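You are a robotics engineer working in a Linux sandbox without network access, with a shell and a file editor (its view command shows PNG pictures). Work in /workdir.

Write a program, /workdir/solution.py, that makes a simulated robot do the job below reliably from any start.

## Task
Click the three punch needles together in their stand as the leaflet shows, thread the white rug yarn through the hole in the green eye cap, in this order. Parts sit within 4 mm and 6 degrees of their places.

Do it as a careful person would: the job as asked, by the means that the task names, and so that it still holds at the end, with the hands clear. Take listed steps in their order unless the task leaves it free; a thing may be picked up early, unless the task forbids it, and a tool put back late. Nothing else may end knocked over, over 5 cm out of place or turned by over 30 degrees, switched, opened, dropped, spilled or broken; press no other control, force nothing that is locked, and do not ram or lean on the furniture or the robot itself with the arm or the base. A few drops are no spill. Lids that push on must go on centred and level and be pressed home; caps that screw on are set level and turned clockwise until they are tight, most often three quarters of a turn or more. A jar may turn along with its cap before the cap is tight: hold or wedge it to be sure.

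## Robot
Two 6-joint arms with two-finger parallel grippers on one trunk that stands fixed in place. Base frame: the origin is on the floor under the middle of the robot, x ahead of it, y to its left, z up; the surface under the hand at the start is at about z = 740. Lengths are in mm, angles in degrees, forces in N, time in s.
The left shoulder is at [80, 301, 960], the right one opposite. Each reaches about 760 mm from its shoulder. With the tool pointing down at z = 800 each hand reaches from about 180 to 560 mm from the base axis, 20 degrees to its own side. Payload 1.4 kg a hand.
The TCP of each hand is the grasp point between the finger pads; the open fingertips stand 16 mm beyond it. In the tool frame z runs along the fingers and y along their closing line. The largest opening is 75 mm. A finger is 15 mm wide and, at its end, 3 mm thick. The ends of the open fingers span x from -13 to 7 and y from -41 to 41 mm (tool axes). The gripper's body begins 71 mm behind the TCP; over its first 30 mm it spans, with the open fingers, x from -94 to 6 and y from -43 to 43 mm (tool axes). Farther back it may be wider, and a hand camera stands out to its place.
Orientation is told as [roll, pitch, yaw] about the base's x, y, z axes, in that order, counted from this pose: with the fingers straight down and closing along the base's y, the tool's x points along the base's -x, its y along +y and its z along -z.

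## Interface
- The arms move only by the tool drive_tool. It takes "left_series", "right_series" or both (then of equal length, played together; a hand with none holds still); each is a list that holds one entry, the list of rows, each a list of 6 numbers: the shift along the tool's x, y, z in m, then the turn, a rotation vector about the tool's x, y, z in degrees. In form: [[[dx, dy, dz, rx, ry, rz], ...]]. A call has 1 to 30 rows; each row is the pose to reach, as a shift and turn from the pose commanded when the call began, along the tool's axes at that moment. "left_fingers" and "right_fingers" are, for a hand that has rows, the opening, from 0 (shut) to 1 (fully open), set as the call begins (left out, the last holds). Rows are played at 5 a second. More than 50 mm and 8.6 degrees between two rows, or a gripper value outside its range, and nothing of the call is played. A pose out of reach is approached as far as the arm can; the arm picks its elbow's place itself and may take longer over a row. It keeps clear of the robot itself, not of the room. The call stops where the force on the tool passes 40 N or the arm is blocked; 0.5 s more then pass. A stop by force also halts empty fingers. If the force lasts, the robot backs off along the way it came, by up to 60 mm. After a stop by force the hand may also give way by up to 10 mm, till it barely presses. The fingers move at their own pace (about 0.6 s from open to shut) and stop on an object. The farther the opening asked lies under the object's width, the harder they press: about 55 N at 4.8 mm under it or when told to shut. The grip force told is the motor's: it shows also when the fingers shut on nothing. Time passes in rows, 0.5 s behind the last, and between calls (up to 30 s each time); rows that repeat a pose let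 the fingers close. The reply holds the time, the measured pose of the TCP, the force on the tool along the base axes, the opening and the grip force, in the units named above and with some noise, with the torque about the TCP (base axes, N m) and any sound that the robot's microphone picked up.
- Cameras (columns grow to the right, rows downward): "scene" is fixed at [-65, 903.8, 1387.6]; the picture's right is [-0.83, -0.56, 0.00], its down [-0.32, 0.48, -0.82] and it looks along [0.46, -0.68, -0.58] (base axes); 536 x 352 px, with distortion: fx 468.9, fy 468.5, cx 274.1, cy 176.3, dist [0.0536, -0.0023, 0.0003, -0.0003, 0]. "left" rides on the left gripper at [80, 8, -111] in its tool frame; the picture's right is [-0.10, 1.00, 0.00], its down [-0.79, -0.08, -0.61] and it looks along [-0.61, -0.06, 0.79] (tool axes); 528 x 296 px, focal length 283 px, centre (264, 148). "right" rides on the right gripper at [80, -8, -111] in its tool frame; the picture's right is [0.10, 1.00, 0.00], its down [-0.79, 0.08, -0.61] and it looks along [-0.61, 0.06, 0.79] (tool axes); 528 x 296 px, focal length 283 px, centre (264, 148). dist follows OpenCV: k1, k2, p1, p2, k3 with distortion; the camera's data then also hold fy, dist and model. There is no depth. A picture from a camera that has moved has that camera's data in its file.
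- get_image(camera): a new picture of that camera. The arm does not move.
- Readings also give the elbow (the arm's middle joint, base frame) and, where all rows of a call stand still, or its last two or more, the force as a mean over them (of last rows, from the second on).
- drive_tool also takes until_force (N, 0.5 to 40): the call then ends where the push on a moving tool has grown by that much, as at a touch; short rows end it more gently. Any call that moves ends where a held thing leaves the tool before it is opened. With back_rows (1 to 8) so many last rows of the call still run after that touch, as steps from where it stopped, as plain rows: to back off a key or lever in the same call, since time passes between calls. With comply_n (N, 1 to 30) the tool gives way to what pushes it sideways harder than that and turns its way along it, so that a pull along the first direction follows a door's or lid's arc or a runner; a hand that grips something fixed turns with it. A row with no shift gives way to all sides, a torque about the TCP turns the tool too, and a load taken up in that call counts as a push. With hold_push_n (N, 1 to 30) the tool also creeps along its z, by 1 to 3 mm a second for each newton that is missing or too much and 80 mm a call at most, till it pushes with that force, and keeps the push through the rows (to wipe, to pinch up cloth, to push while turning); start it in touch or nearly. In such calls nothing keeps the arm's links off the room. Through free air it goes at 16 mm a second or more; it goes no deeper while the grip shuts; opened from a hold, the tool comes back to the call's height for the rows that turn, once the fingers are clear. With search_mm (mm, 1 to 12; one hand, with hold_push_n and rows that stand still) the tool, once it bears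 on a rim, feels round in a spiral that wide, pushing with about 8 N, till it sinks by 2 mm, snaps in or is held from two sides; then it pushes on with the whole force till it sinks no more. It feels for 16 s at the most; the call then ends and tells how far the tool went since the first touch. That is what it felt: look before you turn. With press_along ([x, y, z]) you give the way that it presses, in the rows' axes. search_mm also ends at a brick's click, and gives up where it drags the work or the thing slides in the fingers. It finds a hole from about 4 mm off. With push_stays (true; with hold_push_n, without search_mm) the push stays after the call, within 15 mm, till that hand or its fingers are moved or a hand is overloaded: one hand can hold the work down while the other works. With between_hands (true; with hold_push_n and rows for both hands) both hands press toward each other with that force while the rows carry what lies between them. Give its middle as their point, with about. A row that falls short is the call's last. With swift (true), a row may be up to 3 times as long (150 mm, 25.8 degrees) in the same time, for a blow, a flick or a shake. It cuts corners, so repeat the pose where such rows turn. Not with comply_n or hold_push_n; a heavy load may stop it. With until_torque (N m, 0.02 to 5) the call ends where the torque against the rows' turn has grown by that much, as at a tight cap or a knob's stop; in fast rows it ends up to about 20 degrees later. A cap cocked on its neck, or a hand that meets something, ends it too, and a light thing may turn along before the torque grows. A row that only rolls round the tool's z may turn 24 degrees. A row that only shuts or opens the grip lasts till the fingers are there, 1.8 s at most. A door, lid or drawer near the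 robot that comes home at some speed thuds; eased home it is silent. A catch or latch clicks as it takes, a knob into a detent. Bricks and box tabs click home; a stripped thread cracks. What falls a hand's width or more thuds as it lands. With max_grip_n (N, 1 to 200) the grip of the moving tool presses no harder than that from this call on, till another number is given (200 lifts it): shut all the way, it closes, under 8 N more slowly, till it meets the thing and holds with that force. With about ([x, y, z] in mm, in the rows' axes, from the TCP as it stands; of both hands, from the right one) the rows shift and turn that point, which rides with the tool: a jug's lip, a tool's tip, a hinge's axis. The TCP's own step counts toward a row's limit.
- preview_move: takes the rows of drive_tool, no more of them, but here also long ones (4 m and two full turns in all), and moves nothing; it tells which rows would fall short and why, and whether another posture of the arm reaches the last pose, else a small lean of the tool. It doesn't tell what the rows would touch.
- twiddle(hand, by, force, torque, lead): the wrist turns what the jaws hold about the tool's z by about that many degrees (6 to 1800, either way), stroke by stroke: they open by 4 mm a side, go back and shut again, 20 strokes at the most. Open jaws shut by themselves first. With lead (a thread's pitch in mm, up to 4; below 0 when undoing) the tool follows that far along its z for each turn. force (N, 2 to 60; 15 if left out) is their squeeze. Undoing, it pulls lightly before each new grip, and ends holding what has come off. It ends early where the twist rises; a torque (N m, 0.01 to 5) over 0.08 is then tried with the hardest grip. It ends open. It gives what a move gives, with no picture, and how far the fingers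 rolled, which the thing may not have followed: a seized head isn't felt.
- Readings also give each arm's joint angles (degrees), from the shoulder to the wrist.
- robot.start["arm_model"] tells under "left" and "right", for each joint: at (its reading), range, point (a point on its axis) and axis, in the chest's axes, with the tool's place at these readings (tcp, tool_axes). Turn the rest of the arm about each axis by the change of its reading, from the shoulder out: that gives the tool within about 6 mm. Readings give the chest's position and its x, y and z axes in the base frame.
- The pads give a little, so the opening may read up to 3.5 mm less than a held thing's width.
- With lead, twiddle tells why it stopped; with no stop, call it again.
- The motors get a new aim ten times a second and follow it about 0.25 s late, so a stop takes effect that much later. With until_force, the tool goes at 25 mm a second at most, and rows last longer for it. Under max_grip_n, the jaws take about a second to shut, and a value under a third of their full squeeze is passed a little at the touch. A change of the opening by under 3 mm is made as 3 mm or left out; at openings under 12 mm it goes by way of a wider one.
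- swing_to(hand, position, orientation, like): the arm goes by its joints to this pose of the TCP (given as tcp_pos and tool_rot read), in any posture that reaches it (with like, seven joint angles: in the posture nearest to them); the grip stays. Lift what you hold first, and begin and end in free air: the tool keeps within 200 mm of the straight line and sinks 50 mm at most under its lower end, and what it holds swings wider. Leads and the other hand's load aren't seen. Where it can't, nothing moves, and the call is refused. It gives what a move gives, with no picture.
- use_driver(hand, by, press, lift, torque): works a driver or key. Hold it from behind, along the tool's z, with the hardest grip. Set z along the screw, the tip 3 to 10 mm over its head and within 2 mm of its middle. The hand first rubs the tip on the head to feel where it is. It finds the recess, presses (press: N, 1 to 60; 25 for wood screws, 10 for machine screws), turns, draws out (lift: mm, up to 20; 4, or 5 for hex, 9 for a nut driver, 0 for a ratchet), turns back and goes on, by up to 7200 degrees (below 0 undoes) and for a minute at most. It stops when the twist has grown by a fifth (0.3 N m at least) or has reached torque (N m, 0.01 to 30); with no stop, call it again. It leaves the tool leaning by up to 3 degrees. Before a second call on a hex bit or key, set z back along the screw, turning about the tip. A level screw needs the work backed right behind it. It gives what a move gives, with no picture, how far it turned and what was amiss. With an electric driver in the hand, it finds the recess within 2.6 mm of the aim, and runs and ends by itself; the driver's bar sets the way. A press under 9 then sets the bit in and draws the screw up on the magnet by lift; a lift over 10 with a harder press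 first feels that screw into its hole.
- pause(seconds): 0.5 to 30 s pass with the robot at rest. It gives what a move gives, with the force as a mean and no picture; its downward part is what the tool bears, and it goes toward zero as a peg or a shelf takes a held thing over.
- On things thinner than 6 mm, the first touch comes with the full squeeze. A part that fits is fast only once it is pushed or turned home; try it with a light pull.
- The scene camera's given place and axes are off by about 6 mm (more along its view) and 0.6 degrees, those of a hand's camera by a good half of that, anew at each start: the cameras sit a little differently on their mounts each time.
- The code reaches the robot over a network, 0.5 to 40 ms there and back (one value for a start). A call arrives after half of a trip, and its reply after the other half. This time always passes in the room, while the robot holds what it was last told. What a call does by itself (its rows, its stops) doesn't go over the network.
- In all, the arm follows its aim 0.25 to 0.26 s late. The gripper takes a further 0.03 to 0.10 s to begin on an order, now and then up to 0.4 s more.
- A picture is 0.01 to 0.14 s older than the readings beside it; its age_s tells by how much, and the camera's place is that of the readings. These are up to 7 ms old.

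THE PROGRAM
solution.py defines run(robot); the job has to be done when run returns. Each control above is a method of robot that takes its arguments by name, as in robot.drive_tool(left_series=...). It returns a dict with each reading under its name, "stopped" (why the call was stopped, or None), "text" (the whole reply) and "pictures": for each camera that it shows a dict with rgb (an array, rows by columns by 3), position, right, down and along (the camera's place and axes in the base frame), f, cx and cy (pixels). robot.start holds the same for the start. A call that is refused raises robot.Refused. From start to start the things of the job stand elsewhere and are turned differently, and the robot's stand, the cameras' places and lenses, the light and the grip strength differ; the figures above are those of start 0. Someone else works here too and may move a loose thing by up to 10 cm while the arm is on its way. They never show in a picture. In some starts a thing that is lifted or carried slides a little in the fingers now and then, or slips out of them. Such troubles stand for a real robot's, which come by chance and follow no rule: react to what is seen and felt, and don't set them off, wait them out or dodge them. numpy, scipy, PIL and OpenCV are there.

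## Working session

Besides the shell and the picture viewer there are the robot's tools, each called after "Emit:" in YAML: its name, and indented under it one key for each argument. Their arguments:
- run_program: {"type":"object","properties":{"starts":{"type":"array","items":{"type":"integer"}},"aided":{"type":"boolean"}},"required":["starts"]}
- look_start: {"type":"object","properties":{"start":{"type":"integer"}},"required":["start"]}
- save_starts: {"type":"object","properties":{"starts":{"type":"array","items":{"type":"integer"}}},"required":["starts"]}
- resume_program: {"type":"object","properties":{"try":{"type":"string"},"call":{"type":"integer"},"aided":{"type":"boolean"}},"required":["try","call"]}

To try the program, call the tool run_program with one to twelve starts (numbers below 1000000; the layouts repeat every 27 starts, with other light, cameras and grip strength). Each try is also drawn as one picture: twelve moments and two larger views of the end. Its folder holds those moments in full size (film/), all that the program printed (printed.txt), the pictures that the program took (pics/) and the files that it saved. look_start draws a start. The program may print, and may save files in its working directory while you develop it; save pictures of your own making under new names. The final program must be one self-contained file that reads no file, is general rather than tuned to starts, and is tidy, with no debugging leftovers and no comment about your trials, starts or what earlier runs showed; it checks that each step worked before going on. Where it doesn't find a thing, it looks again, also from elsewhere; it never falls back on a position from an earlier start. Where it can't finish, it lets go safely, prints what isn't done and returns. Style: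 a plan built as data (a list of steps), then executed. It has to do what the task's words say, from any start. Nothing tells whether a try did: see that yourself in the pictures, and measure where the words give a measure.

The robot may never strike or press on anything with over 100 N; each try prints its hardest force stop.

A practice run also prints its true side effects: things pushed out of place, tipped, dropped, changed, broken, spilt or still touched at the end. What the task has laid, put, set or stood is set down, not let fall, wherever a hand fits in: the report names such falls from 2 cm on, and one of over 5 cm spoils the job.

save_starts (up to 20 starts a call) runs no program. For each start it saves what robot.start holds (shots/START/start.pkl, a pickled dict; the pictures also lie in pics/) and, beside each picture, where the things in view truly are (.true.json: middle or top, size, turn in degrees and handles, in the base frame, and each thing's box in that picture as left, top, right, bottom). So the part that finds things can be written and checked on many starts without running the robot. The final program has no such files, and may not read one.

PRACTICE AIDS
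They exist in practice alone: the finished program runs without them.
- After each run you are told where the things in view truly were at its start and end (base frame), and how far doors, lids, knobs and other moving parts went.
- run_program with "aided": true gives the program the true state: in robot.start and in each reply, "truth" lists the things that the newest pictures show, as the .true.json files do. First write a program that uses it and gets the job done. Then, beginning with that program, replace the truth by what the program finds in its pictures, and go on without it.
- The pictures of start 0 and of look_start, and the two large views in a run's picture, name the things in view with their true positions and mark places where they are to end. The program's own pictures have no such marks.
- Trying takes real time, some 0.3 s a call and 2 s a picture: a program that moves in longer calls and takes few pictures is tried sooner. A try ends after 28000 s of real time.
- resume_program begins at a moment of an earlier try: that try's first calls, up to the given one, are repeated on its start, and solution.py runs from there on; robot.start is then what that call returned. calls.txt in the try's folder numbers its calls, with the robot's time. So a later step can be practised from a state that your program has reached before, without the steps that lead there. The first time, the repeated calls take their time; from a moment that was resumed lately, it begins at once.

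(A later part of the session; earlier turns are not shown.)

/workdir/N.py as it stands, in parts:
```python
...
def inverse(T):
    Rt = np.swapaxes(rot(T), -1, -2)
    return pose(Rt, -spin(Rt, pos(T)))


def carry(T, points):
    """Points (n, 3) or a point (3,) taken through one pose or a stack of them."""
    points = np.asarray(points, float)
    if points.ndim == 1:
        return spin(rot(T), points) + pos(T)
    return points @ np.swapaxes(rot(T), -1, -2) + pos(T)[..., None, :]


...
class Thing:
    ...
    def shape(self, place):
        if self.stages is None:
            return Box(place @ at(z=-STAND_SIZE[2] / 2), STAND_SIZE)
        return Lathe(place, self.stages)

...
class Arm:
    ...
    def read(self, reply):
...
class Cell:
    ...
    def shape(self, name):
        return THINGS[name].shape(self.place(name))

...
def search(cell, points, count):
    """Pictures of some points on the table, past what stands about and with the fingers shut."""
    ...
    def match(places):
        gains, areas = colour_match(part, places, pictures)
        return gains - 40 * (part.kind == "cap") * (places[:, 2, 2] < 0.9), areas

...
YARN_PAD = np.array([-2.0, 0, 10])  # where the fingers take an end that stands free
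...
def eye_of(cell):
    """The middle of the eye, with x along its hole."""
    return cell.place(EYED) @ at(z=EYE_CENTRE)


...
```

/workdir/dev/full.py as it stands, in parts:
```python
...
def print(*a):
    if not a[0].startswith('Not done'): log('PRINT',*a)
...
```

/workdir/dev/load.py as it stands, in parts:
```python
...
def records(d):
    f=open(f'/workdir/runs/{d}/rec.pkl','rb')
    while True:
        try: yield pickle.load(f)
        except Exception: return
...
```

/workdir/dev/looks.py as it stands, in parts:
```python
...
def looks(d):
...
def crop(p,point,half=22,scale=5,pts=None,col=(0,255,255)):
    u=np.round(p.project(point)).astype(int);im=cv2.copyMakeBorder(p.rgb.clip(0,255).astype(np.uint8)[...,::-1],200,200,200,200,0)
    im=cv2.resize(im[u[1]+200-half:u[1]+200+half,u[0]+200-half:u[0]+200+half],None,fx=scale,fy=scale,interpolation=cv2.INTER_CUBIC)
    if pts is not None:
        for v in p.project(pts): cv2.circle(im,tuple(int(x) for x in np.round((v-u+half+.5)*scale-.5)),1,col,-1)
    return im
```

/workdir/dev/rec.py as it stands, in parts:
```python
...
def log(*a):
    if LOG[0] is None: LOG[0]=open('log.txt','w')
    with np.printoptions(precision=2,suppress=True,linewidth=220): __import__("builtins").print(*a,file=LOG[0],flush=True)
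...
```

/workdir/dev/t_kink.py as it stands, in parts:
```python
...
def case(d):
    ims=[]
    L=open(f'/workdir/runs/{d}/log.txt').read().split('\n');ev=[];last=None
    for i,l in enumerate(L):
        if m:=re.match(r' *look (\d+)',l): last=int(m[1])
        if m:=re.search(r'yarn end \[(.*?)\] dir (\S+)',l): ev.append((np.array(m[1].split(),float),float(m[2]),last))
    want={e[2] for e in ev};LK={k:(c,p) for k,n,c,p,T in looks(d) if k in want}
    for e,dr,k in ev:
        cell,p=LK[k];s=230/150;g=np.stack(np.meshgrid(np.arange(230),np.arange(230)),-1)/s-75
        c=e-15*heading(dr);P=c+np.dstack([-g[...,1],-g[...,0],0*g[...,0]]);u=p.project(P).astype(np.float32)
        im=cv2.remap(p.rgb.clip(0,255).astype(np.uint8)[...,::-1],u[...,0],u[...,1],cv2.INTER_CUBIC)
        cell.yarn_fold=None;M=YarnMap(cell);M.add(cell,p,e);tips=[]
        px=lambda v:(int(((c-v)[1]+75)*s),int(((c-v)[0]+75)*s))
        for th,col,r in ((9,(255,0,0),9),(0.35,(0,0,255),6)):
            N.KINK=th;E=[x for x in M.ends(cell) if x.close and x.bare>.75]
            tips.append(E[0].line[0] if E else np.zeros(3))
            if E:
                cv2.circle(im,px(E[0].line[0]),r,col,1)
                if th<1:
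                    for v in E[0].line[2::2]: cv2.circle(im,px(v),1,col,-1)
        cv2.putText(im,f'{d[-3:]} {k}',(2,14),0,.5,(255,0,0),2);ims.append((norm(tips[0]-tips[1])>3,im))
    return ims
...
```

View /workdir/v/m.png

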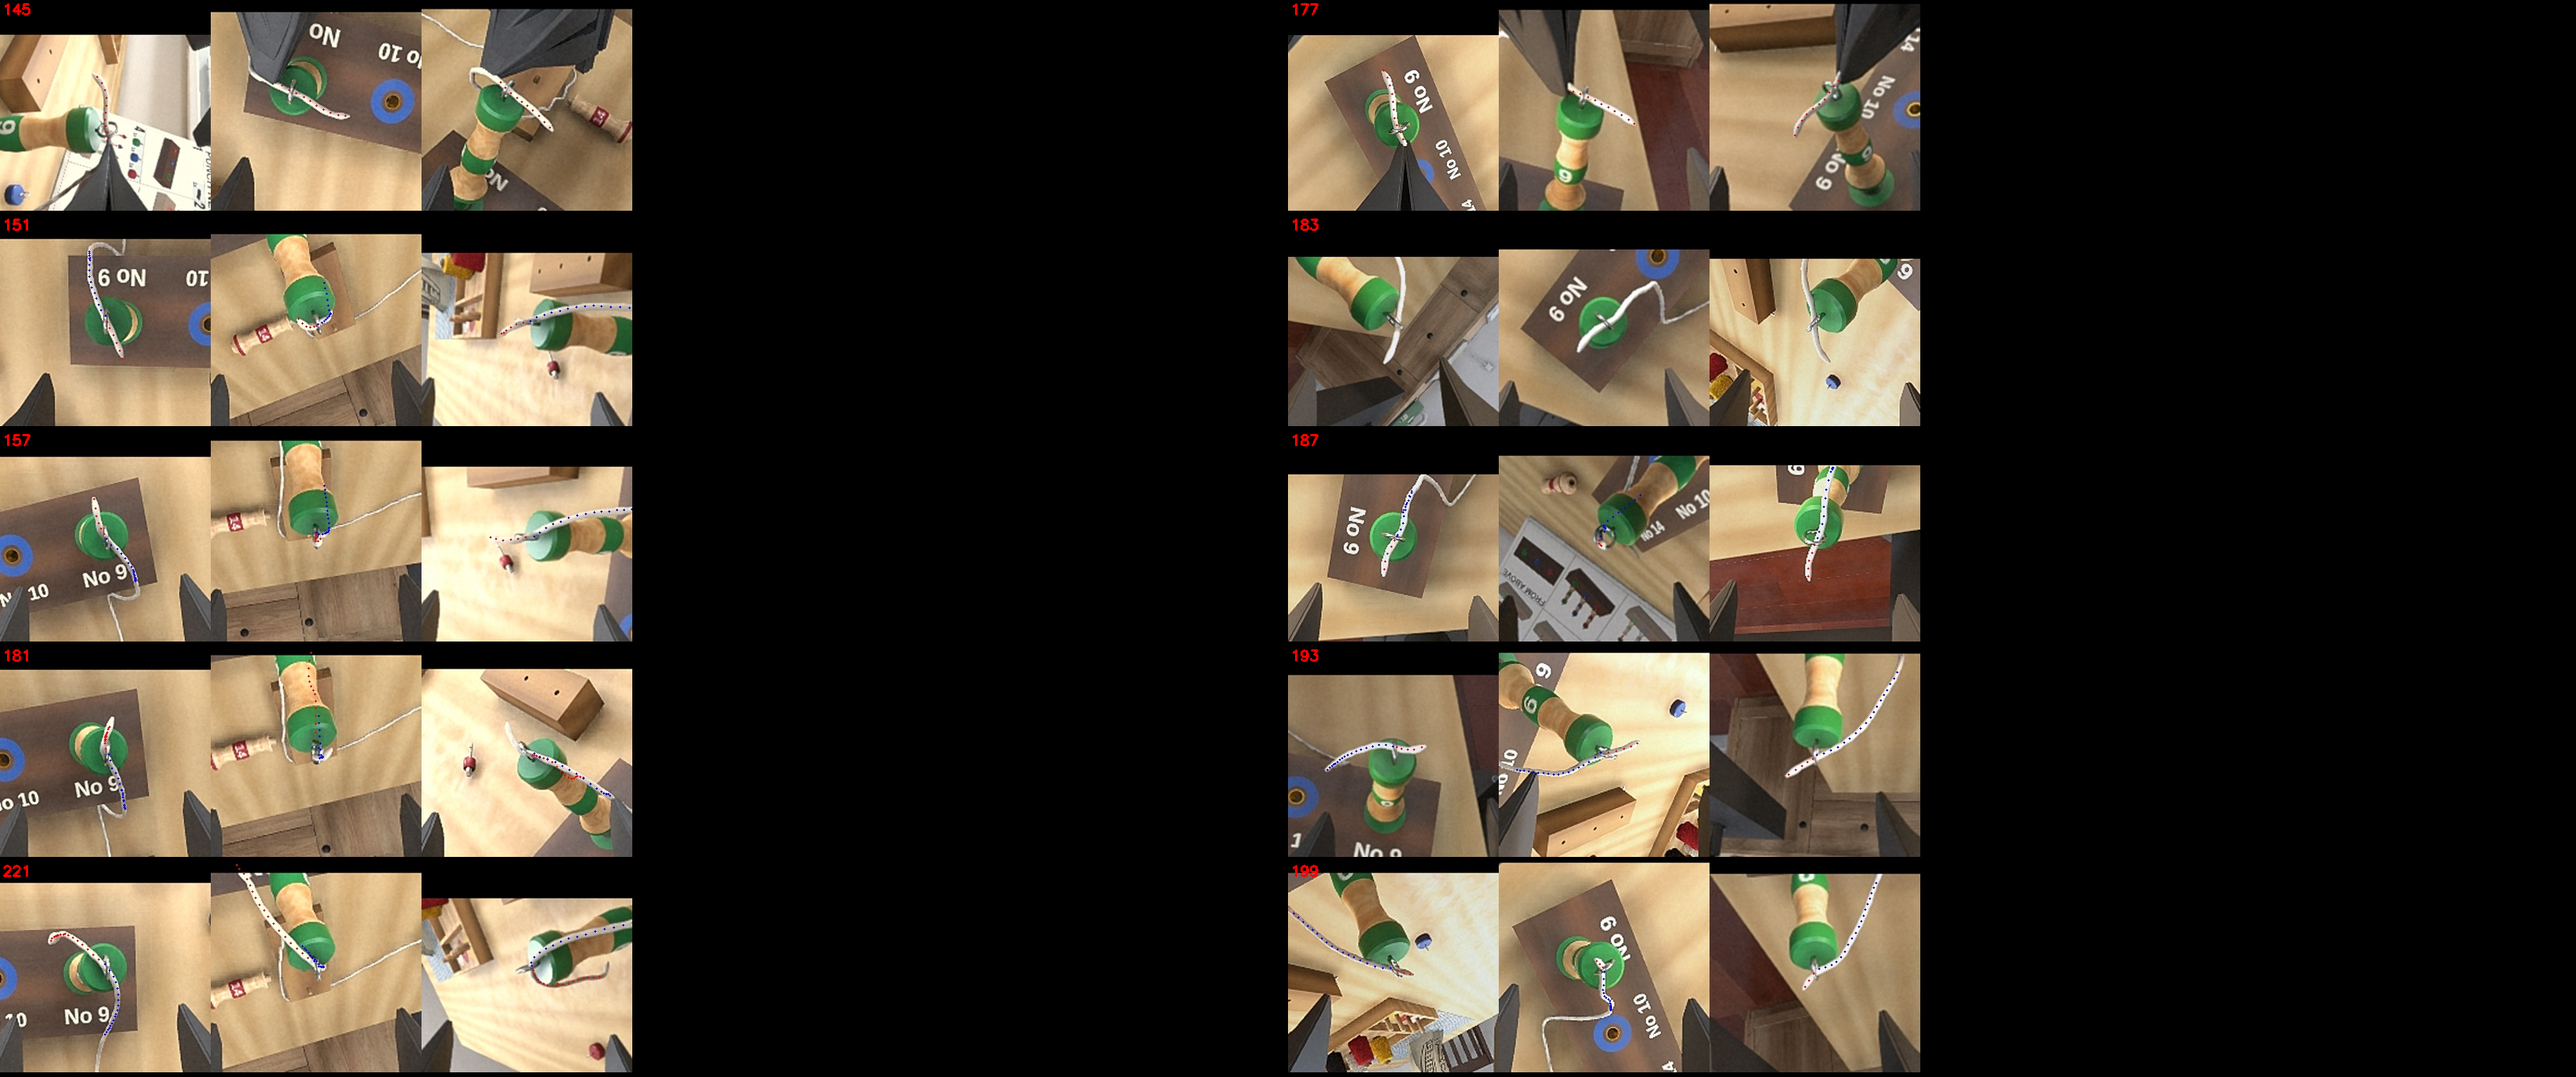

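```bash
cd /workdir/dev; grep -n -A12 ">hand_over" ../runs/042_start109/log.txt | cut -c1-150 | head -30; cat > t_take.py <<'EOF'
from looks import *
import re
rows=[]
for d in sys.argv[1:]:
    L=open(f'/workdir/runs/{d}/log.txt').read().split('\n');ks=[]
    for i,l in enumerate(L):
        if '>take_end' in l: ks+=[int(re.search(r'look (\d+)',x)[1]) for x in L[i+1:i+3] if 'look' in x][-1:]
    ks=ks[:4];ims=[]
    for k,n,c,p,T in looks(d):
        if k in ks:
            tool=c.arms[p.camera].tool;pts=carry(tool,np.array([[-2,0,10.],[-2,0,20]]))
            im=crop(p,pts[0],55,3,pts,(0,0,255));cv2.putText(im,f'{d[-3:]} {k}',(2,14),0,.5,(255,0,0),2);ims.append(im)
    rows+=ims
n=6;rows+=[0*rows[0]]*(-len(rows)%n)
cv2.imwrite('/workdir/v/m.png',np.vstack([np.hstack(rows[i:i+n]) for i in range(0,len(rows),n)]))
EOF
export OMP_NUM_THREADS=1 OPENBLAS_NUM_THREADS=1; timeout 200 python3 t_take.py 042_start109 042_start118 042_start124 042_start128 042_start126 042_start116
```

```text
355:  >hand_over [call 461]
356-     take left 1.0 [-19.   6.   3.]
357-    >take_end left [call 461]
358-      fingers l 14.0 -> 14.3 f [0.7 0.4 0.9]
359-      look 146 l found 3 missed ['blue handle'] green cap: 36/40 moved 0.1 err [ 0.1 -0.8 -0.3] tilt 0/0 yaw 173 z 896
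360-      look 147 l found 3 missed ['blue handle'] green cap: 21/25 moved 0.0 err [ 0.1 -0.8 -0.3] tilt 0/0 yaw 173 z 896
361-      fingers l 0 -> 0.0 f [-3.4  1.2 -0.3]
362-    >leave_yarn right [call 470]
363-      fingers r 8 -> 8.2 f [-1.  -0.3 -0.7]
364-     pull left 83 [-91.  41.   1.]
365-    >leave_yarn left [call 476]
366-      fingers l 8 -> 8.2 f [ 2.9 -0.4  0.6]
367-  >hanging_end [call 480]
```

View /workdir/v/m.png

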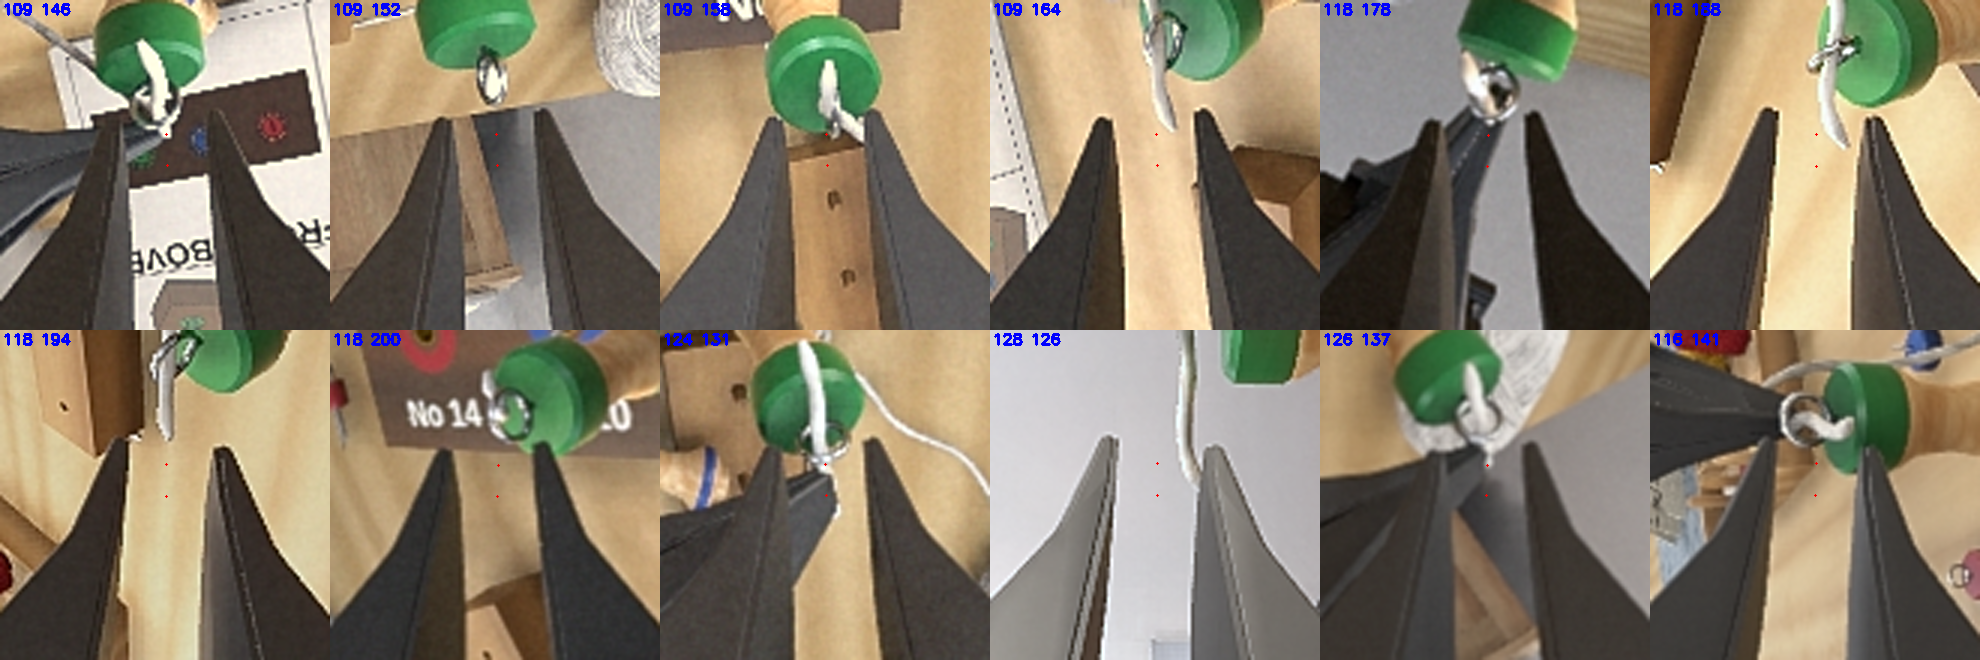

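```bash
cd /workdir/dev; sed -i 's/L\[i+1:i+3\]/L[i+1:i+4]/' t_take.py; export OMP_NUM_THREADS=1 OPENBLAS_NUM_THREADS=1; timeout 200 python3 t_take.py 042_start109 042_start118 042_start124 042_start128 042_start126 042_start116; cat > t_take2.py <<'EOF'
from looks import *
d,k0,a,b,hand=sys.argv[1],*map(int,sys.argv[2:5]),sys.argv[5]
for k,n,cell,p,T in looks(d):
    if k==k0: break
R=list(records(d));E=inverse(eye_of(cell))
for c in range(a,b):
    n,kw,r=R[c]
    if n!='drive_tool': print(c,n);continue
    h='left' if 'left_series' in kw else 'right'
    m=np.delete(r[h+'_joint angles'],2);T=E@cell.belief.tool(h,m)
    print(c,h,np.shape(kw[h+'_series'])[1],{k:round(v,2) for k,v in kw.items() if 'series' not in k},'pad',carry(T,YARN_PAD).round(1),'z',T[:3,2].round(1),'y',T[:3,1].round(1),'f',np.round(r.get(h+'_mean force') or r[h+'_ft_force']),'gap',r[h+'_finger_gap'],r[h+'_grasp_force'])
EOF
timeout 100 python3 t_take2.py 042_start118 179 599 618 left; timeout 100 python3 t_take2.py 042_start109 147 461 480 left
```

```text
599 get_image
600 left 1 {'left_fingers': 0.19} pad [51.9 32.8 19.7] z [-0.6 -0.6 -0.5] y [-0.6  0.8 -0.2] f [1. 2. 1.] gap 14.4 0.1
601 left 30 {} pad [ 49.8 -40.8   6.1] z [-0.8  0.2 -0.6] y [-0.4 -0.9  0.2] f [-3.  0.  1.] gap 14.4 0.0
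602 left 9 {} pad [ 37.2 -21.4  15.5] z [-0.7  0.5 -0.5] y [-0.2 -0.8 -0.5] f [-1. -0. -1.] gap 14.4 0.1
603 get_image
604 left 7 {} pad [24.9 -9.   6.4] z [-0.7  0.5 -0.6] y [-0.2 -0.8 -0.5] f [-2.  2. -0.] gap 14.4 0.0
605 get_image
606 left 5 {} pad [18.2 -5.1 -0.2] z [-0.7  0.5 -0.6] y [-0.2 -0.8 -0.5] f [-2.  1. -1.] gap 14.4 0.2
607 left 1 {} pad [18.4 -3.1  0.9] z [-0.7  0.5 -0.6] y [-0.2 -0.8 -0.5] f [-2.  2.  0.] gap 14.4 0.1
608 left 1 {'left_fingers': 0.0} pad [16.5 -2.3  3.4] z [-0.7  0.5 -0.5] y [-0.3 -0.8 -0.5] f [-2.  1.  1.] gap 0.0 36.8
609 right 1 {'right_fingers': 0.11} pad [-12.6   3.9   3. ] z [ 0.3 -0.2 -0.9] y [-0.5 -0.9  0.1] f [-0.  0. -0.] gap 8.0 0.0
610 right 8 {} pad [-25.9  11.4  26.7] z [ 0.2 -0.2 -0.9] y [-0.5 -0.9  0.1] f [ 1.  1. -2.] gap 8.0 0.1
611 right 9 {} pad [-45.3  35.1  69.8] z [ 0.2 -0.2 -0.9] y [-0.5 -0.9  0.1] f [-5. -2. -3.] gap 8.0 0.1
612 right 23 {} pad [-41.7 569.8  93.5] z [-0.1  0.1 -1. ] y [-0.6 -0.8 -0. ] f [ 2. -1.  1.] gap 8.0 0.1
613 left 20 {} pad [99.9 -0.2  2.6] z [-0.6  0.2 -0.7] y [ 0.1 -0.9 -0.4] f [ 0.  2. -1.] gap 0.0 36.3
614 left 1 {'left_fingers': 0.11} pad [99.7 -0.4  3. ] z [-0.6  0.2 -0.7] y [ 0.1 -0.9 -0.4] f [ 2.  0. -1.] gap 8.0 0.1
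615 left 8 {} pad [113.3  -9.9  24.8] z [-0.6  0.2 -0.7] y [ 0.1 -0.9 -0.4] f [-0. -2. -3.] gap 8.0 0.0
616 left 9 {} pad [112.1 -12.6  69.4] z [-0.6  0.2 -0.7] y [ 0.1 -0.9 -0.4] f [-4.  0. -3.] gap 8.0 0.1
617 left 16 {} pad [ 292.  -334.8   66.7] z [-0.  -0.1 -1. ] y [ 0.9 -0.3  0. ] f [ 0. -2. -1.] gap 8.0 0.1
461 get_image
462 left 1 {'left_fingers': 0.19} pad [-38.8  52.5  11.4] z [ 0.3 -0.9 -0.3] y [-0.8 -0.4  0.4] f [1. 0. 1.] gap 14.3 0.0
463 left 30 {} pad [-47.5 -30.5  35.7] z [ 0.4 -0.4 -0.8] y [-0.   0.9 -0.5] f [5. 0. 0.] gap 14.3 0.1
464 left 8 {} pad [-34.8   9.8  29.1] z [ 0.6 -0.1 -0.8] y [0.3 1.  0.1] f [3. 1. 1.] gap 14.3 0.0
465 get_image
466 left 7 {} pad [-27.5   8.1   7.7] z [ 0.6 -0.1 -0.8] y [0.3 1.  0.1] f [-2.  1.  1.] gap 14.3 0.1
467 get_image
468 left 5 {} pad [-19.5   5.4   2. ] z [ 0.6 -0.1 -0.8] y [0.3 1.  0.1] f [-3.  1. -1.] gap 14.3 0.0
469 left 1 {} pad [-17.8   4.1   2.6] z [ 0.6 -0.1 -0.8] y [0.2 1.  0. ] f [-4.  2. -1.] gap 14.3 0.0
470 left 1 {'left_fingers': 0.0} pad [-17.4   3.7   2.5] z [ 0.6 -0.1 -0.8] y [0.2 1.  0. ] f [-3.  1. -0.] gap 0.0 41.8
471 right 1 {'right_fingers': 0.11} pad [10.9 -8.5  2.8] z [ 0.3  0.9 -0.2] y [0.3 0.1 1. ] f [-1. -0. -1.] gap 8.2 0.1
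472 right 8 {} pad [  6.5 -35.9   1.9] z [ 0.3  0.9 -0.2] y [0.3 0.1 0.9] f [ 4.  4. -2.] gap 8.2 0.1
473 right 9 {} pad [ 10.1 -82.5  10.6] z [ 0.3  0.9 -0.2] y [0.3 0.1 0.9] f [ 3.  3. -1.] gap 8.2 0.0
474 right 30 {} pad [-241.5 -730.    64.6] z [ 0.2 -0.1 -1. ] y [0.8 0.7 0.1] f [ 2. -2.  1.] gap 8.2 0.1
475 right 3 {} pad [-282.  -726.4   69.5] z [ 0.1 -0.1 -1. ] y [0.8 0.7 0. ] f [ 3. -2.  2.] gap 8.2 0.0
476 left 21 {} pad [-90.2  44.7   2.3] z [ 0.8 -0.3 -0.6] y [0.5 0.9 0.2] f [ 1. -0.  0.] gap 0.0 41.7
477 left 1 {'left_fingers': 0.11} pad [-90.1  44.5   2.5] z [ 0.8 -0.3 -0.6] y [0.5 0.9 0.2] f [ 3. -0.  1.] gap 8.2 0.1
478 left 8 {} pad [-108.9   52.3   22. ] z [ 0.8 -0.2 -0.6] y [0.5 0.9 0.2] f [ 3. -1. -1.] gap 8.2 0.0
479 left 9 {} pad [-108.6   52.2   73.5] z [ 0.8 -0.2 -0.6] y [0.5 0.9 0.2] f [ 1. -1. -2.] gap 8.2 0.1
```

View /workdir/v/m.png

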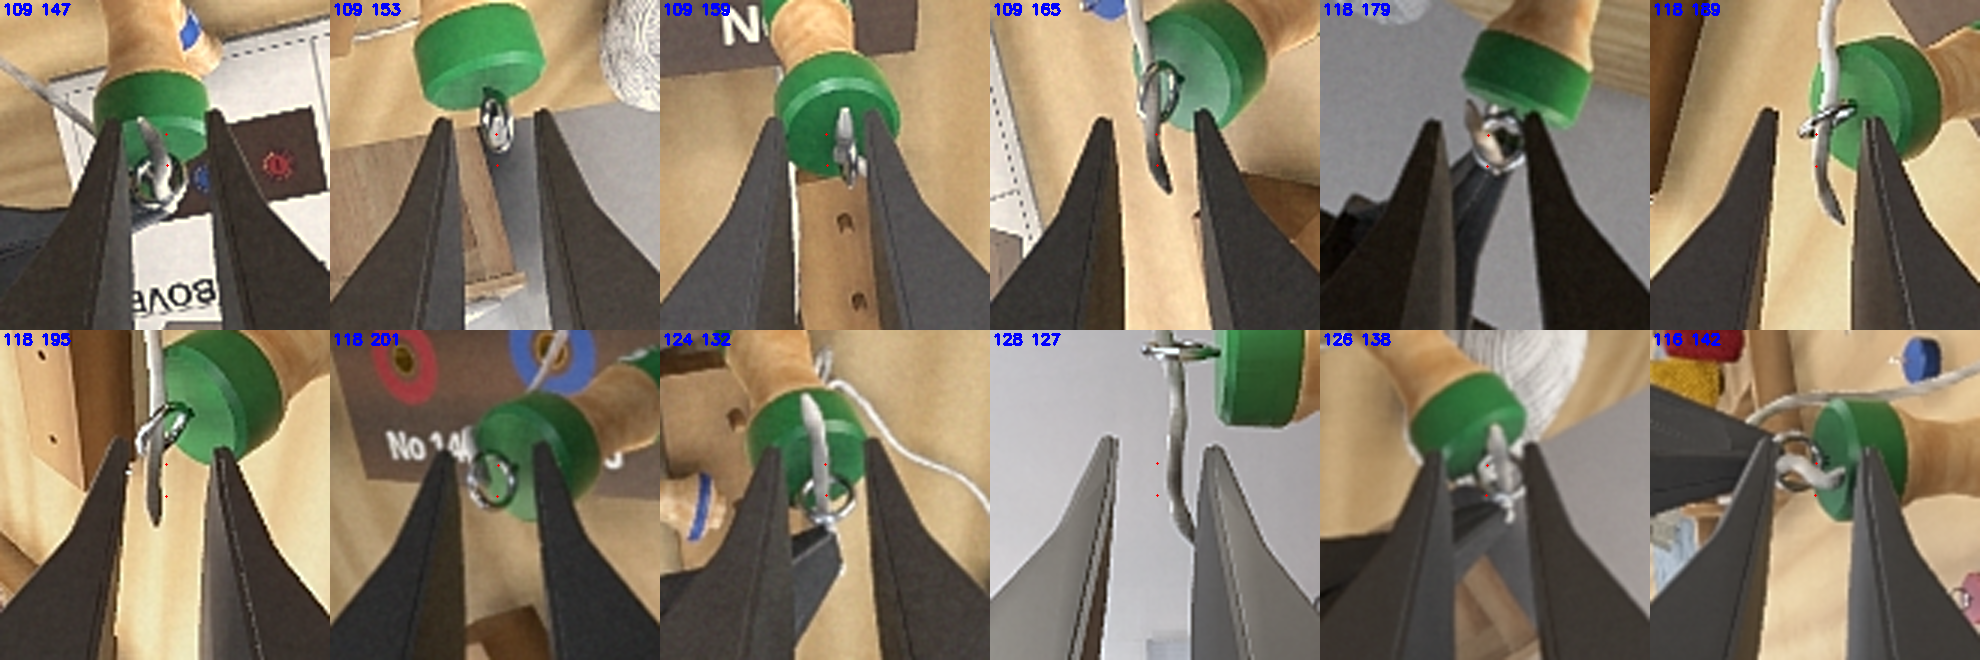

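```bash
cd /workdir; cat > dev/t_pulls.py <<'EOF'
import re,glob,sys
for d in sorted(glob.glob('/workdir/runs/03[5-9]_*')+glob.glob('/workdir/runs/04*')):
    if len(sys.argv)>1 and d.split('/')[-1][:3] not in sys.argv[1:]: continue
    try: L=open(d+'/log.txt').read().split('\n')
    except: continue
    takes={};hand=None;pull=None;ho=False;last=''
    for l in L:
        if m:=re.match(r' *take (\w+) (\S+) (.*)',l): takes[m[1]]=m[2]+' '+re.sub(r'\s+',' ',m[3])
        if m:=re.match(r' *held \d+ (\d+)mm .*frame \[\[.*?\], (\[.*?\])\]',l): last=m[1]+' '+m[2]
        if '>hand_over' in l: ho=True
        if m:=re.match(r' *pull (\w+) (\S+) (.*)',l): pull=(m[1],re.sub(r'\s+',' ',m[3]))
        if m:=re.match(r' *through (\d+) (.*) capyaw (\S+)',l):
            if pull and (m[2]!='None'): print(d.split('_')[0][-3:],d.split('start')[-1],'HO '+last if ho else 'free',pull[0][0],takes.get(pull[0]),'pull',pull[1],'->',m[2].split('),')[0][2:]);pull=None
            if m[2]!='None': ho=False
        if 'not in the eye' in l and 'PRINT' in l and pull: print(d.split('/')[-1],'HO '+last if ho else 'free',pull[0][0],takes.get(pull[0]),'pull',pull[1],'-> OUT');pull=None;ho=False
EOF
python3 dev/t_pulls.py | sed 's/\.\b//g'
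```

```text
037 26 free l 094 [ 5. 13. -1.] pull [49. -5. 0.] -> 68, [240, -50, -490]
038 28 free l 055 [-1. -1. 4.] pull [-57. -25. -3.] -> 44, [120, 20, -160]
038 29 free l 10 [-5. -3. 9.] pull [-43. 7. -20.] -> 32, [-180, -00, 210]
038 29 free l 099 [-11. -1. 15.] pull [-49. -7. 0.] -> 32, [-140, -10, 250]
038 29 free l 10 [-8. -1. 15.] pull [-46. 5. -16.] -> 60, [-520, 70, -200]
038 37 free r 085 [14. 1. -0.] pull [ 55. -4. -16.] -> 62, [410, 70, -280]
038 40 free l 10 [-10. 9. 5.] pull [-46. -11. -22.] -> 58, [-370, 100, -340]
038 43 free l 099 [ -6. -10. 4.] pull [-48. -8. -6.] -> 68, [-70, -190, -520]
038 45 free l 10 [-21. -7. 3.] pull [-49. -3. -13.] -> 38, [-340, -100, -50]
038 45 free l 10 [-23. -10. -3.] pull [-46. -17. -19.] -> 58, [-390, -90, -370]
038 46 free l 099 [-7. -4. 10.] pull [-43. -4. -6.] -> 12, [-00, -30, 100]
038_start46 free l 058 [-0. -2. 4.] pull [-53. -22. -11.] -> OUT
038 47 free l 081 [-3. -2. 6.] pull [-57. -7. 8.] -> 14, [-50, -20, 90]
038 47 free l 055 [-3. -1. 6.] pull [-54. 4. 2.] -> 38, [-340, -40, -00]
038 47 free l 10 [-19. -1. -2.] pull [-44. -3. -10.] -> 36, [-310, 90, 80]
038 47 free l 099 [-21. 7. 4.] pull [-49. 4. -5.] -> 36, [-330, 10, 80]
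038 47 free l 10 [-26. 1. 6.] pull [-52. 12. 1.] -> 36, [-330, 20, 70]
038 47 free l 10 [-18. 0. 3.] pull [-44. 1. -2.] -> 48, [-360, 150, -250]
038_start51 free l 086 [-6. 1. 6.] pull [-49. 9. -5.] -> OUT
039 54 HO 40 [301, -34, -101] l 099 [17. -2. -1.] pull [ 91. -7. -37.] -> 54, [50, 290, -390]
039 54 free l 062 [ 6. 19. -19.] pull [ 81. 9. -32.] -> 70, [400, -30, -560]
039 57 HO 38 [-327, 14, -07] l 098 [-19. 1. 1.] pull [-92. -26. 12.] -> 70, [-190, -40, -600]
039 58 HO 32 [-235, -14, -11] l 094 [-14. 1. 2.] pull [-91. -38. -16.] -> 70, [-200, -60, -580]
039 59 HO 38 [-312, -102, 103] l 10 [-20. -7. 9.] pull [-92. -38. -17.] -> 70, [-210, -80, -590]
039 60 HO 34 [-264, -09, -10] l 099 [-15. -0. 1.] pull [-94. -40. -0.] -> 70, [-160, -130, -570]
039 61 HO 34 [-237, -51, -86] l 098 [-16. -2. -3.] pull [-97. -21. 16.] -> 70, [-230, 20, -570]
039 63 HO 38 [-325, -39, -01] l 10 [-20. -2. 5.] pull [-97. -25. 7.] -> 48, [-240, -10, -380]
039 63 free l 062 [-22. -2. -22.] pull [-88. -41. 9.] -> 70, [-110, -130, -630]
039 64 HO 36 [253, -121, -112] l 088 [ 18. -9. -10.] pull [103. -5. -19.] -> 70, [250, -150, -610]
039 66 HO 38 [-273, 09, -58] l 098 [-19. 1. -1.] pull [-92. 47. -10.] -> 70, [-210, 70, -590]
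039_start76 HO 38 [-155, -197, 80] l 10 [ -8. -13. 9.] pull [-91. -38. -28.] -> OUT
040 100 HO 36 [-269, -25, -16] l 099 [-18. -2. 2.] pull [-101. -16. 18.] -> 70, [-180, -190, -570]
040 102 HO 38 [-321, -07, 67] l 089 [-20. 1. 5.] pull [-99. -22. 14.] -> 70, [-210, -70, -560]
040 104 HO 34 [209, -148, 133] l 098 [ 12. -12. 10.] pull [103. -5. -11.] -> 70, [320, 10, -590]
040 107 free l 099 [14. 2. 9.] pull [ 96. -15. -30.] -> 70, [210, 80, -590]
040 68 HO 36 [265, 28, -115] l 018 [ 23. 2. -11.] pull [ 95. -26. -52.] -> 70, [120, -80, -590]
040 78 HO 38 [-288, -23, -65] l 095 [-16. -1. -1.] pull [-92. -36. -6.] -> 70, [-190, -70, -580]
040 92 HO 38 [-310, -09, 64] l 099 [-17. -1. 6.] pull [-90. -39. -15.] -> 70, [-180, -50, -560]
040 96 HO 36 [-293, -76, 24] l 10 [-14. -6. 5.] pull [-96. -17. 15.] -> 70, [-250, -50, -600]
040 97 HO 36 [-282, 06, 121] l 099 [-15. 3. 8.] pull [-93. 34. -13.] -> 70, [-160, -140, -570]
040 98 HO 36 [-263, 110, 97] l 10 [-16. 6. 9.] pull [-99. 18. 18.] -> 70, [-170, -80, -590]
041 109 HO 36 [297, -43, -04] l 081 [20. -1. -1.] pull [100. 2. -23.] -> 70, [180, -40, -530]
041 110 HO 36 [-268, -23, -126] r 041 [-22. -1. -10.] pull [-96. -48. -1.] -> 70, [-220, 10, -570]
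041 116 HO 38 [229, 151, -147] l 094 [15. 12. -9.] pull [ 95. 4. -40.] -> 66, [170, 200, -550]
041 121 free l 098 [ 3. -23. -8.] pull [ 97. 6. -24.] -> 70, [220, -20, -600]
041_start122 HO 28 [194, 108, -48] l 026 [16. 11. -3.] pull [ 88. 1. -44.] -> OUT
041 123 HO 38 [-303, 08, 77] l 10 [-19. 1. 5.] pull [-98. -34. 0.] -> 70, [-220, -40, -590]
041 124 HO 36 [-255, 46, -102] l 082 [-15. 2. -1.] pull [-90. 44. -16.] -> 70, [-60, -50, -470]
041 126 HO 36 [-286, -92, 65] l 10 [-13. -5. 6.] pull [-84. -40. -30.] -> 70, [-190, -60, -610]
041 128 HO 38 [-296, 09, 71] r 079 [-20. 2. 9.] pull [-97. -36. 15.] -> 70, [-250, 90, -590]
041 133 HO 38 [-226, -151, -79] l 093 [-13. -12. -2.] pull [-100. -11. -7.] -> 50, [-120, 110, -430]
041 133 free l 021 [-15. 13. -21.] pull [-76. -16. -52.] -> 42, [-110, 170, -310]
041 134 free l 10 [9. 5. 8.] pull [ 93. 6. -34.] -> 70, [200, 50, -610]
042 109 HO 38 [-303, 57, -01] l 10 [-19. 6. 3.] pull [-91. 41. 1.] -> 24, [-80, 180, 60]
042 109 free l 10 [-5. 8. 6.] pull [-94. -35. 7.] -> 24, [-10, 180, 100]
042 109 free l 099 [-3. 3. 7.] pull [-98. -32. 11.] -> 26, [10, 170, 130]
042 109 free l 10 [-2. 8. 9.] pull [-90. 48. -17.] -> 24, [50, 160, 110]
042 109 free l 098 [1. 7. 8.] pull [-93. 43. -7.] -> 70, [120, 110, -660]
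042 109 free l 099 [-3. 4. 6.] pull [-86. 34. -49.] -> 70, [-270, 200, -570]
042 110 HO 36 [-249, 35, -78] l 041 [-21. 3. -8.] pull [-87. 42. -52.] -> 70, [-160, 50, -570]
042 116 HO 34 [-268, 32, 19] r 061 [-17. 3. 1.] pull [-97. 31. 12.] -> 58, [-210, 220, -450]
042 118 HO 36 [288, -50, -16] l 10 [17. -4. 2.] pull [102. -0. -2.] -> 22, [180, -10, 130]
042 118 free r 099 [ 5. -0. 7.] pull [ 90. 0. -46.] -> 22, [140, -10, 140]
042 118 free r 10 [ 7. -1. 8.] pull [100. 14. -31.] -> 14, [70, 40, 100]
042 122 free l 096 [13. -9. 9.] pull [99. 18. -6.] -> 70, [250, -50, -600]
042 123 HO 38 [-291, -13, -84] l 099 [-20. -3. -5.] pull [-92. -42. -21.] -> 70, [-170, -110, -610]
042 124 HO 36 [-284, -17, 34] l 098 [-19. -1. 6.] pull [-95. 34. 13.] -> 70, [-160, 20, -590]
042 126 HO 36 [-289, -89, 23] l 098 [-19. -7. 5.] pull [-97. -36. 18.] -> 70, [-180, -70, -600]
042 128 HO 42 [-328, -49, -27] r 057 [-22. -2. 1.] pull [-82. -44. -41.] -> 70, [-200, 40, -580]
```

```bash
cd /workdir/dev; cat > t_plan.py <<'EOF'
from looks import *
d=sys.argv[1];ks=list(map(int,sys.argv[2:]));ims=[]
for k,n,c,p,T in looks(d):
    if k in ks:
        im=np.ascontiguousarray(p.rgb.clip(0,255).astype(np.uint8)[...,::-1]);cv2.putText(im,f'{d[-3:]} {k}',(2,14),0,.5,(255,0,0),2);ims.append(im)
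    if k>max(ks): break
n=3;ims+=[0*ims[0]]*(-len(ims)%n)
cv2.imwrite('/workdir/v/m.png',np.vstack([np.hstack(ims[i:i+n]) for i in range(0,len(ims),n)]))
EOF
export OMP_NUM_THREADS=1 OPENBLAS_NUM_THREADS=1; timeout 200 python3 t_plan.py 042_start109 142 143 144 148 149 150 154 155 156 160 161 162
```

```text
(no output)
```

View /workdir/v/m.png

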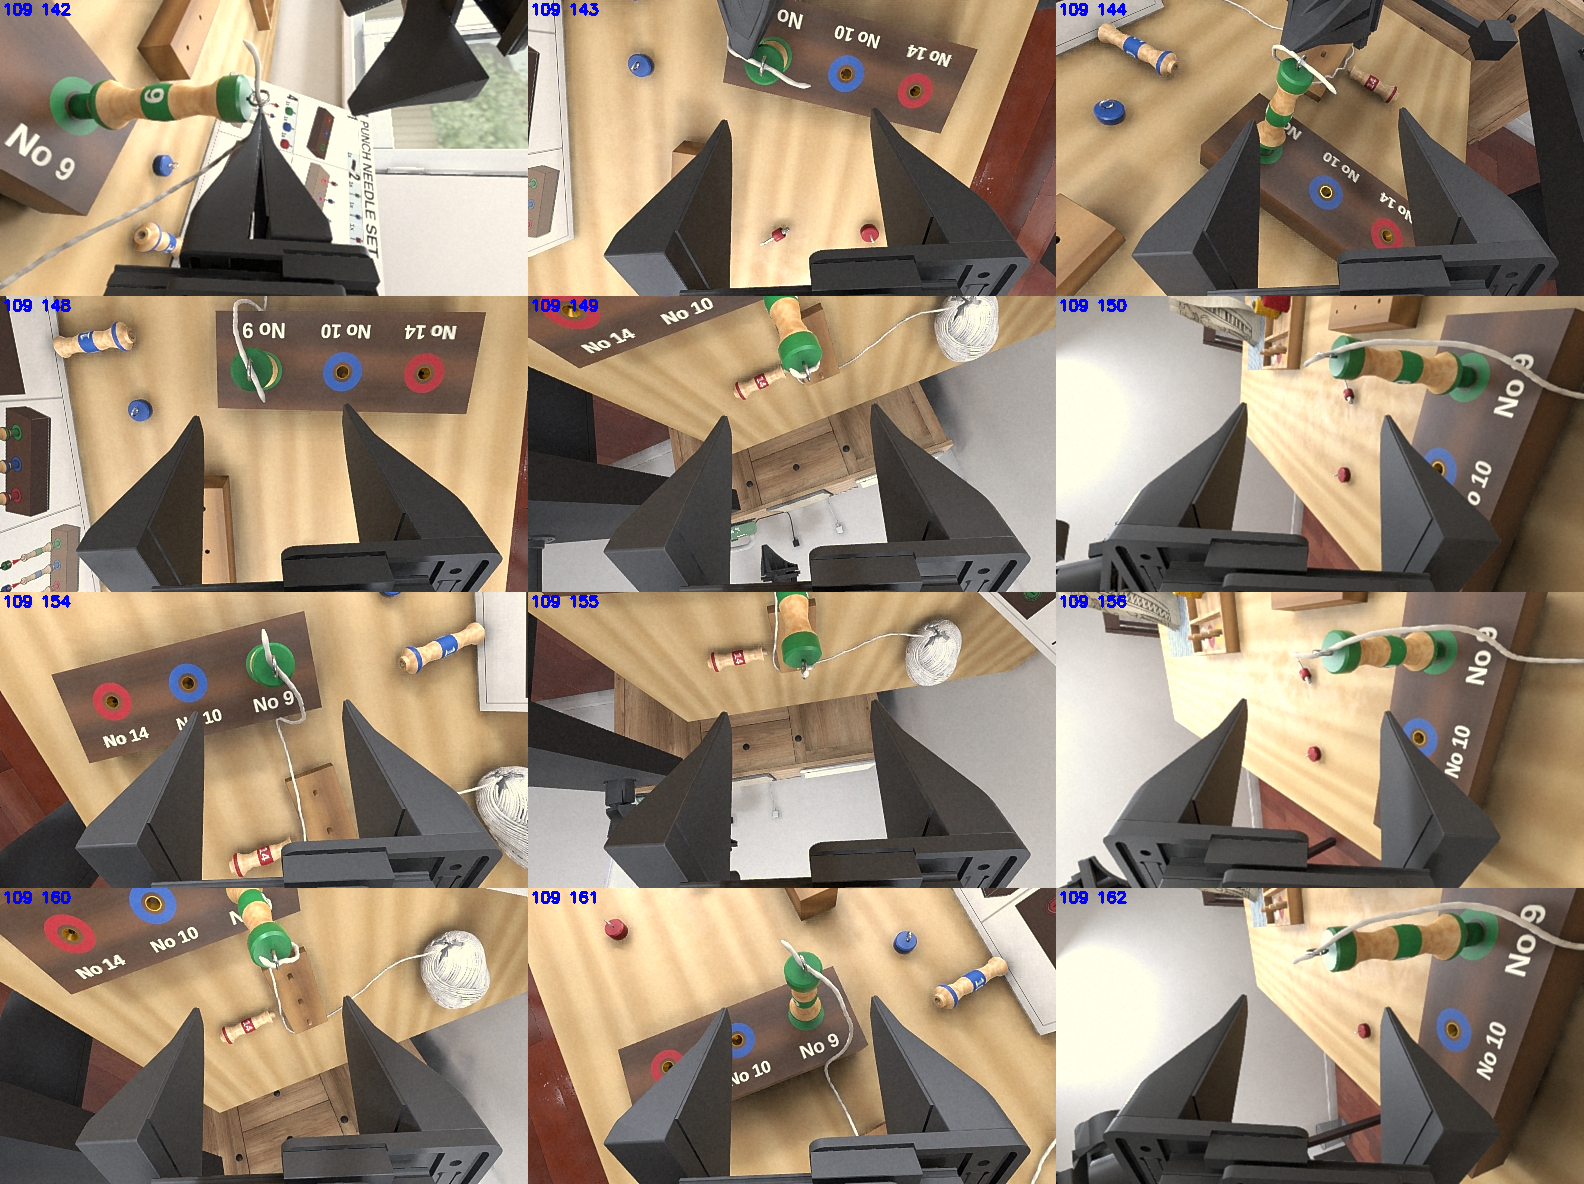

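```bash
cd /workdir; n=$(grep -n "TROUBLE the left arm stopped" runs/042_start121/log.txt | head -1 | cut -d: -f1); sed -n "$((n-22)),$((n+22))p" runs/042_start121/log.txt | cut -c1-170; echo; head -30 runs/042_start133/log.txt | cut -c1-120
```

```text
        fingers l 75.0 -> 74.9 f [1.1 1.4 0.9]
        look 71 l found 1 missed [] green cap: 18/40 moved 0.7 err [13.   7.8  5.9] tilt 28/86 yaw 130 z 753
      fingers l 44 -> 44.1 f [-0.3 -1.3  1.4]
      look 72 l found 3 missed ['green cap'] green cap: - moved 0.1 err [13.   7.8  5.8] tilt 28/86 yaw 130 z 753
      look 73 l found 1 missed [] green cap: 20/40 moved 0.6 err [12.9  7.8  5.3] tilt 26/86 yaw 130 z 753
      fingers l 0 -> 24.5 f [-1.3 -0.6  1.3]
    look 74 l found 3 missed ['green cap'] green cap: - moved 0.4 err [13.1  7.7  5.4] tilt 27/86 yaw 130 z 801
  >seat green cap left p50 r250 s0.56 w24 o44 d20 k0.0 [call 266]
    look 75 l found 2 missed [] green cap: 14/29 moved 0.6 err [0.7 4.6 9.7] tilt 1/112 yaw 169 z 919
    fingers r 75.0 -> 74.5 f [-3.8 -1.  -0.2]
    look 76 r found 6 missed [] green cap: 11/18 moved 1.2 err [1.6 6.3 8.9] tilt 8/112 yaw 169 z 905
    look 77 l found 2 missed ['green cap'] green cap: - moved 0.7 err [2.2 6.7 8.7] tilt 8/112 yaw 169 z 905
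    look 78 r found 6 missed [] green cap: 12/16 moved 0.9 err [1.4 4.6 8.9] tilt 1/119 yaw 168 z 900
    look 79 l found 2 missed [] green cap: 15/32 moved 1.0 err [2.2 5.1 9. ] tilt 1/119 yaw 168 z 900
    look 80 r found 5 missed [] green cap: - moved 0.1 err [0.  5.4 8.6] tilt 1/120 yaw 168 z 900
    look 81 l found 1 missed ['green cap'] green cap: - moved 1.2 err [0.8 6.2 9.1] tilt 1/120 yaw 168 z 900
    look 82 l found 0 missed ['green cap'] green cap: - moved 0.9 err [ 1.8  6.3 10.8] tilt 1/121 yaw 169 z 908
    fingers r 75.0 -> 74.5 f [-5.5  0.3 -1.7]
    look 83 r found 7 missed [] green cap: 14/19 moved 1.3 err [0.7 5.4 9.3] tilt 0/120 yaw 169 z 906
    look 84 l found 0 missed ['green cap'] green cap: - moved 0.8 err [1.3 5.8 8.9] tilt 0/120 yaw 169 z 906
    look 85 l found 1 missed [] green cap: 18/30 moved 1.3 err [4.3 8.5 7.1] tilt 31/120 yaw 169 z 906
    look 86 r found 7 missed [] green cap: 12/21 moved 3.0 err [2.3 6.3 7.2] tilt 32/120 yaw 169 z 906
    TROUBLE the left arm stopped short
  TROUBLE the left arm stopped short
PRINT Could not put the green cap in its place: the left arm stopped short
>recover [call 317]
  >put_aside green cap [call 320]
    TROUBLE there is no place to lay the green cap
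PRINT While clearing the left hand: there is no place to lay the green cap
  >put_aside green cap [call 320]
    TROUBLE there is no place to lay the green cap
PRINT While clearing the left hand: there is no place to lay the green cap
  >put_aside green cap [call 320]
    TROUBLE there is no place to lay the green cap
PRINT While clearing the left hand: there is no place to lay the green cap
>check_support green cap [call 320]
  >check_place green handle [call 320]
    fingers l 75.0 -> 74.9 f [-0.4 -0.3  1.2]
    look 87 l found 2 missed ['green cap'] green handle: 45/66 moved 0.3 err [-0.7 -1.7  0.2] tilt 1/0 yaw 79 z 845
checkpoint 0324 call 324
>set_in_place green cap [call 324]
  >get_at green cap [call 324]
    >locate green cap [call 324]
      >confirm_part green cap [call 324]
        fingers l 75.0 -> 74.9 f [ 5.   1.2 -2.1]

>survey [call 0]
  fingers l 0 -> 0.0 f [1.4 1.3 1.2]
  fingers r 0 -> 0.0 f [ 1.4 -0.4  0.7]
  look 1 r found 0 missed [] 
  look 2 r found 0 missed [] 
  look 3 r found 0 missed [] 
  look 4 r found 0 missed [] 
  look 5 r found 0 missed [] 
  look 6 l found 0 missed [] 
  look 7 l found 0 missed [] 
  look 8 l found 0 missed [] 
  look 9 l found 0 missed [] 
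  look 10 l found 0 missed [] 
  look 11 l found 0 missed [] 
  look 12 l found 0 missed [] 
  look 13 l found 0 missed [] 
  look 14 l found 0 missed [] 
  TROUBLE the stand is not to be found
PRINT Could not look the table over: the stand is not to be found
>recover [call 36]
>survey [call 37]
  fingers l 0 -> 0.0 f [1.  0.8 1.2]
  fingers r 0 -> 0.0 f [ 1.1 -2.6  2. ]
  look 15 l found 0 missed [] 
  look 16 l found 0 missed [] 
  look 17 l found 0 missed [] 
  look 18 l found 0 missed [] 
  look 19 l found 0 missed [] 
  look 20 l found 0 missed [] 
  look 21 l found 0 missed [] 
```

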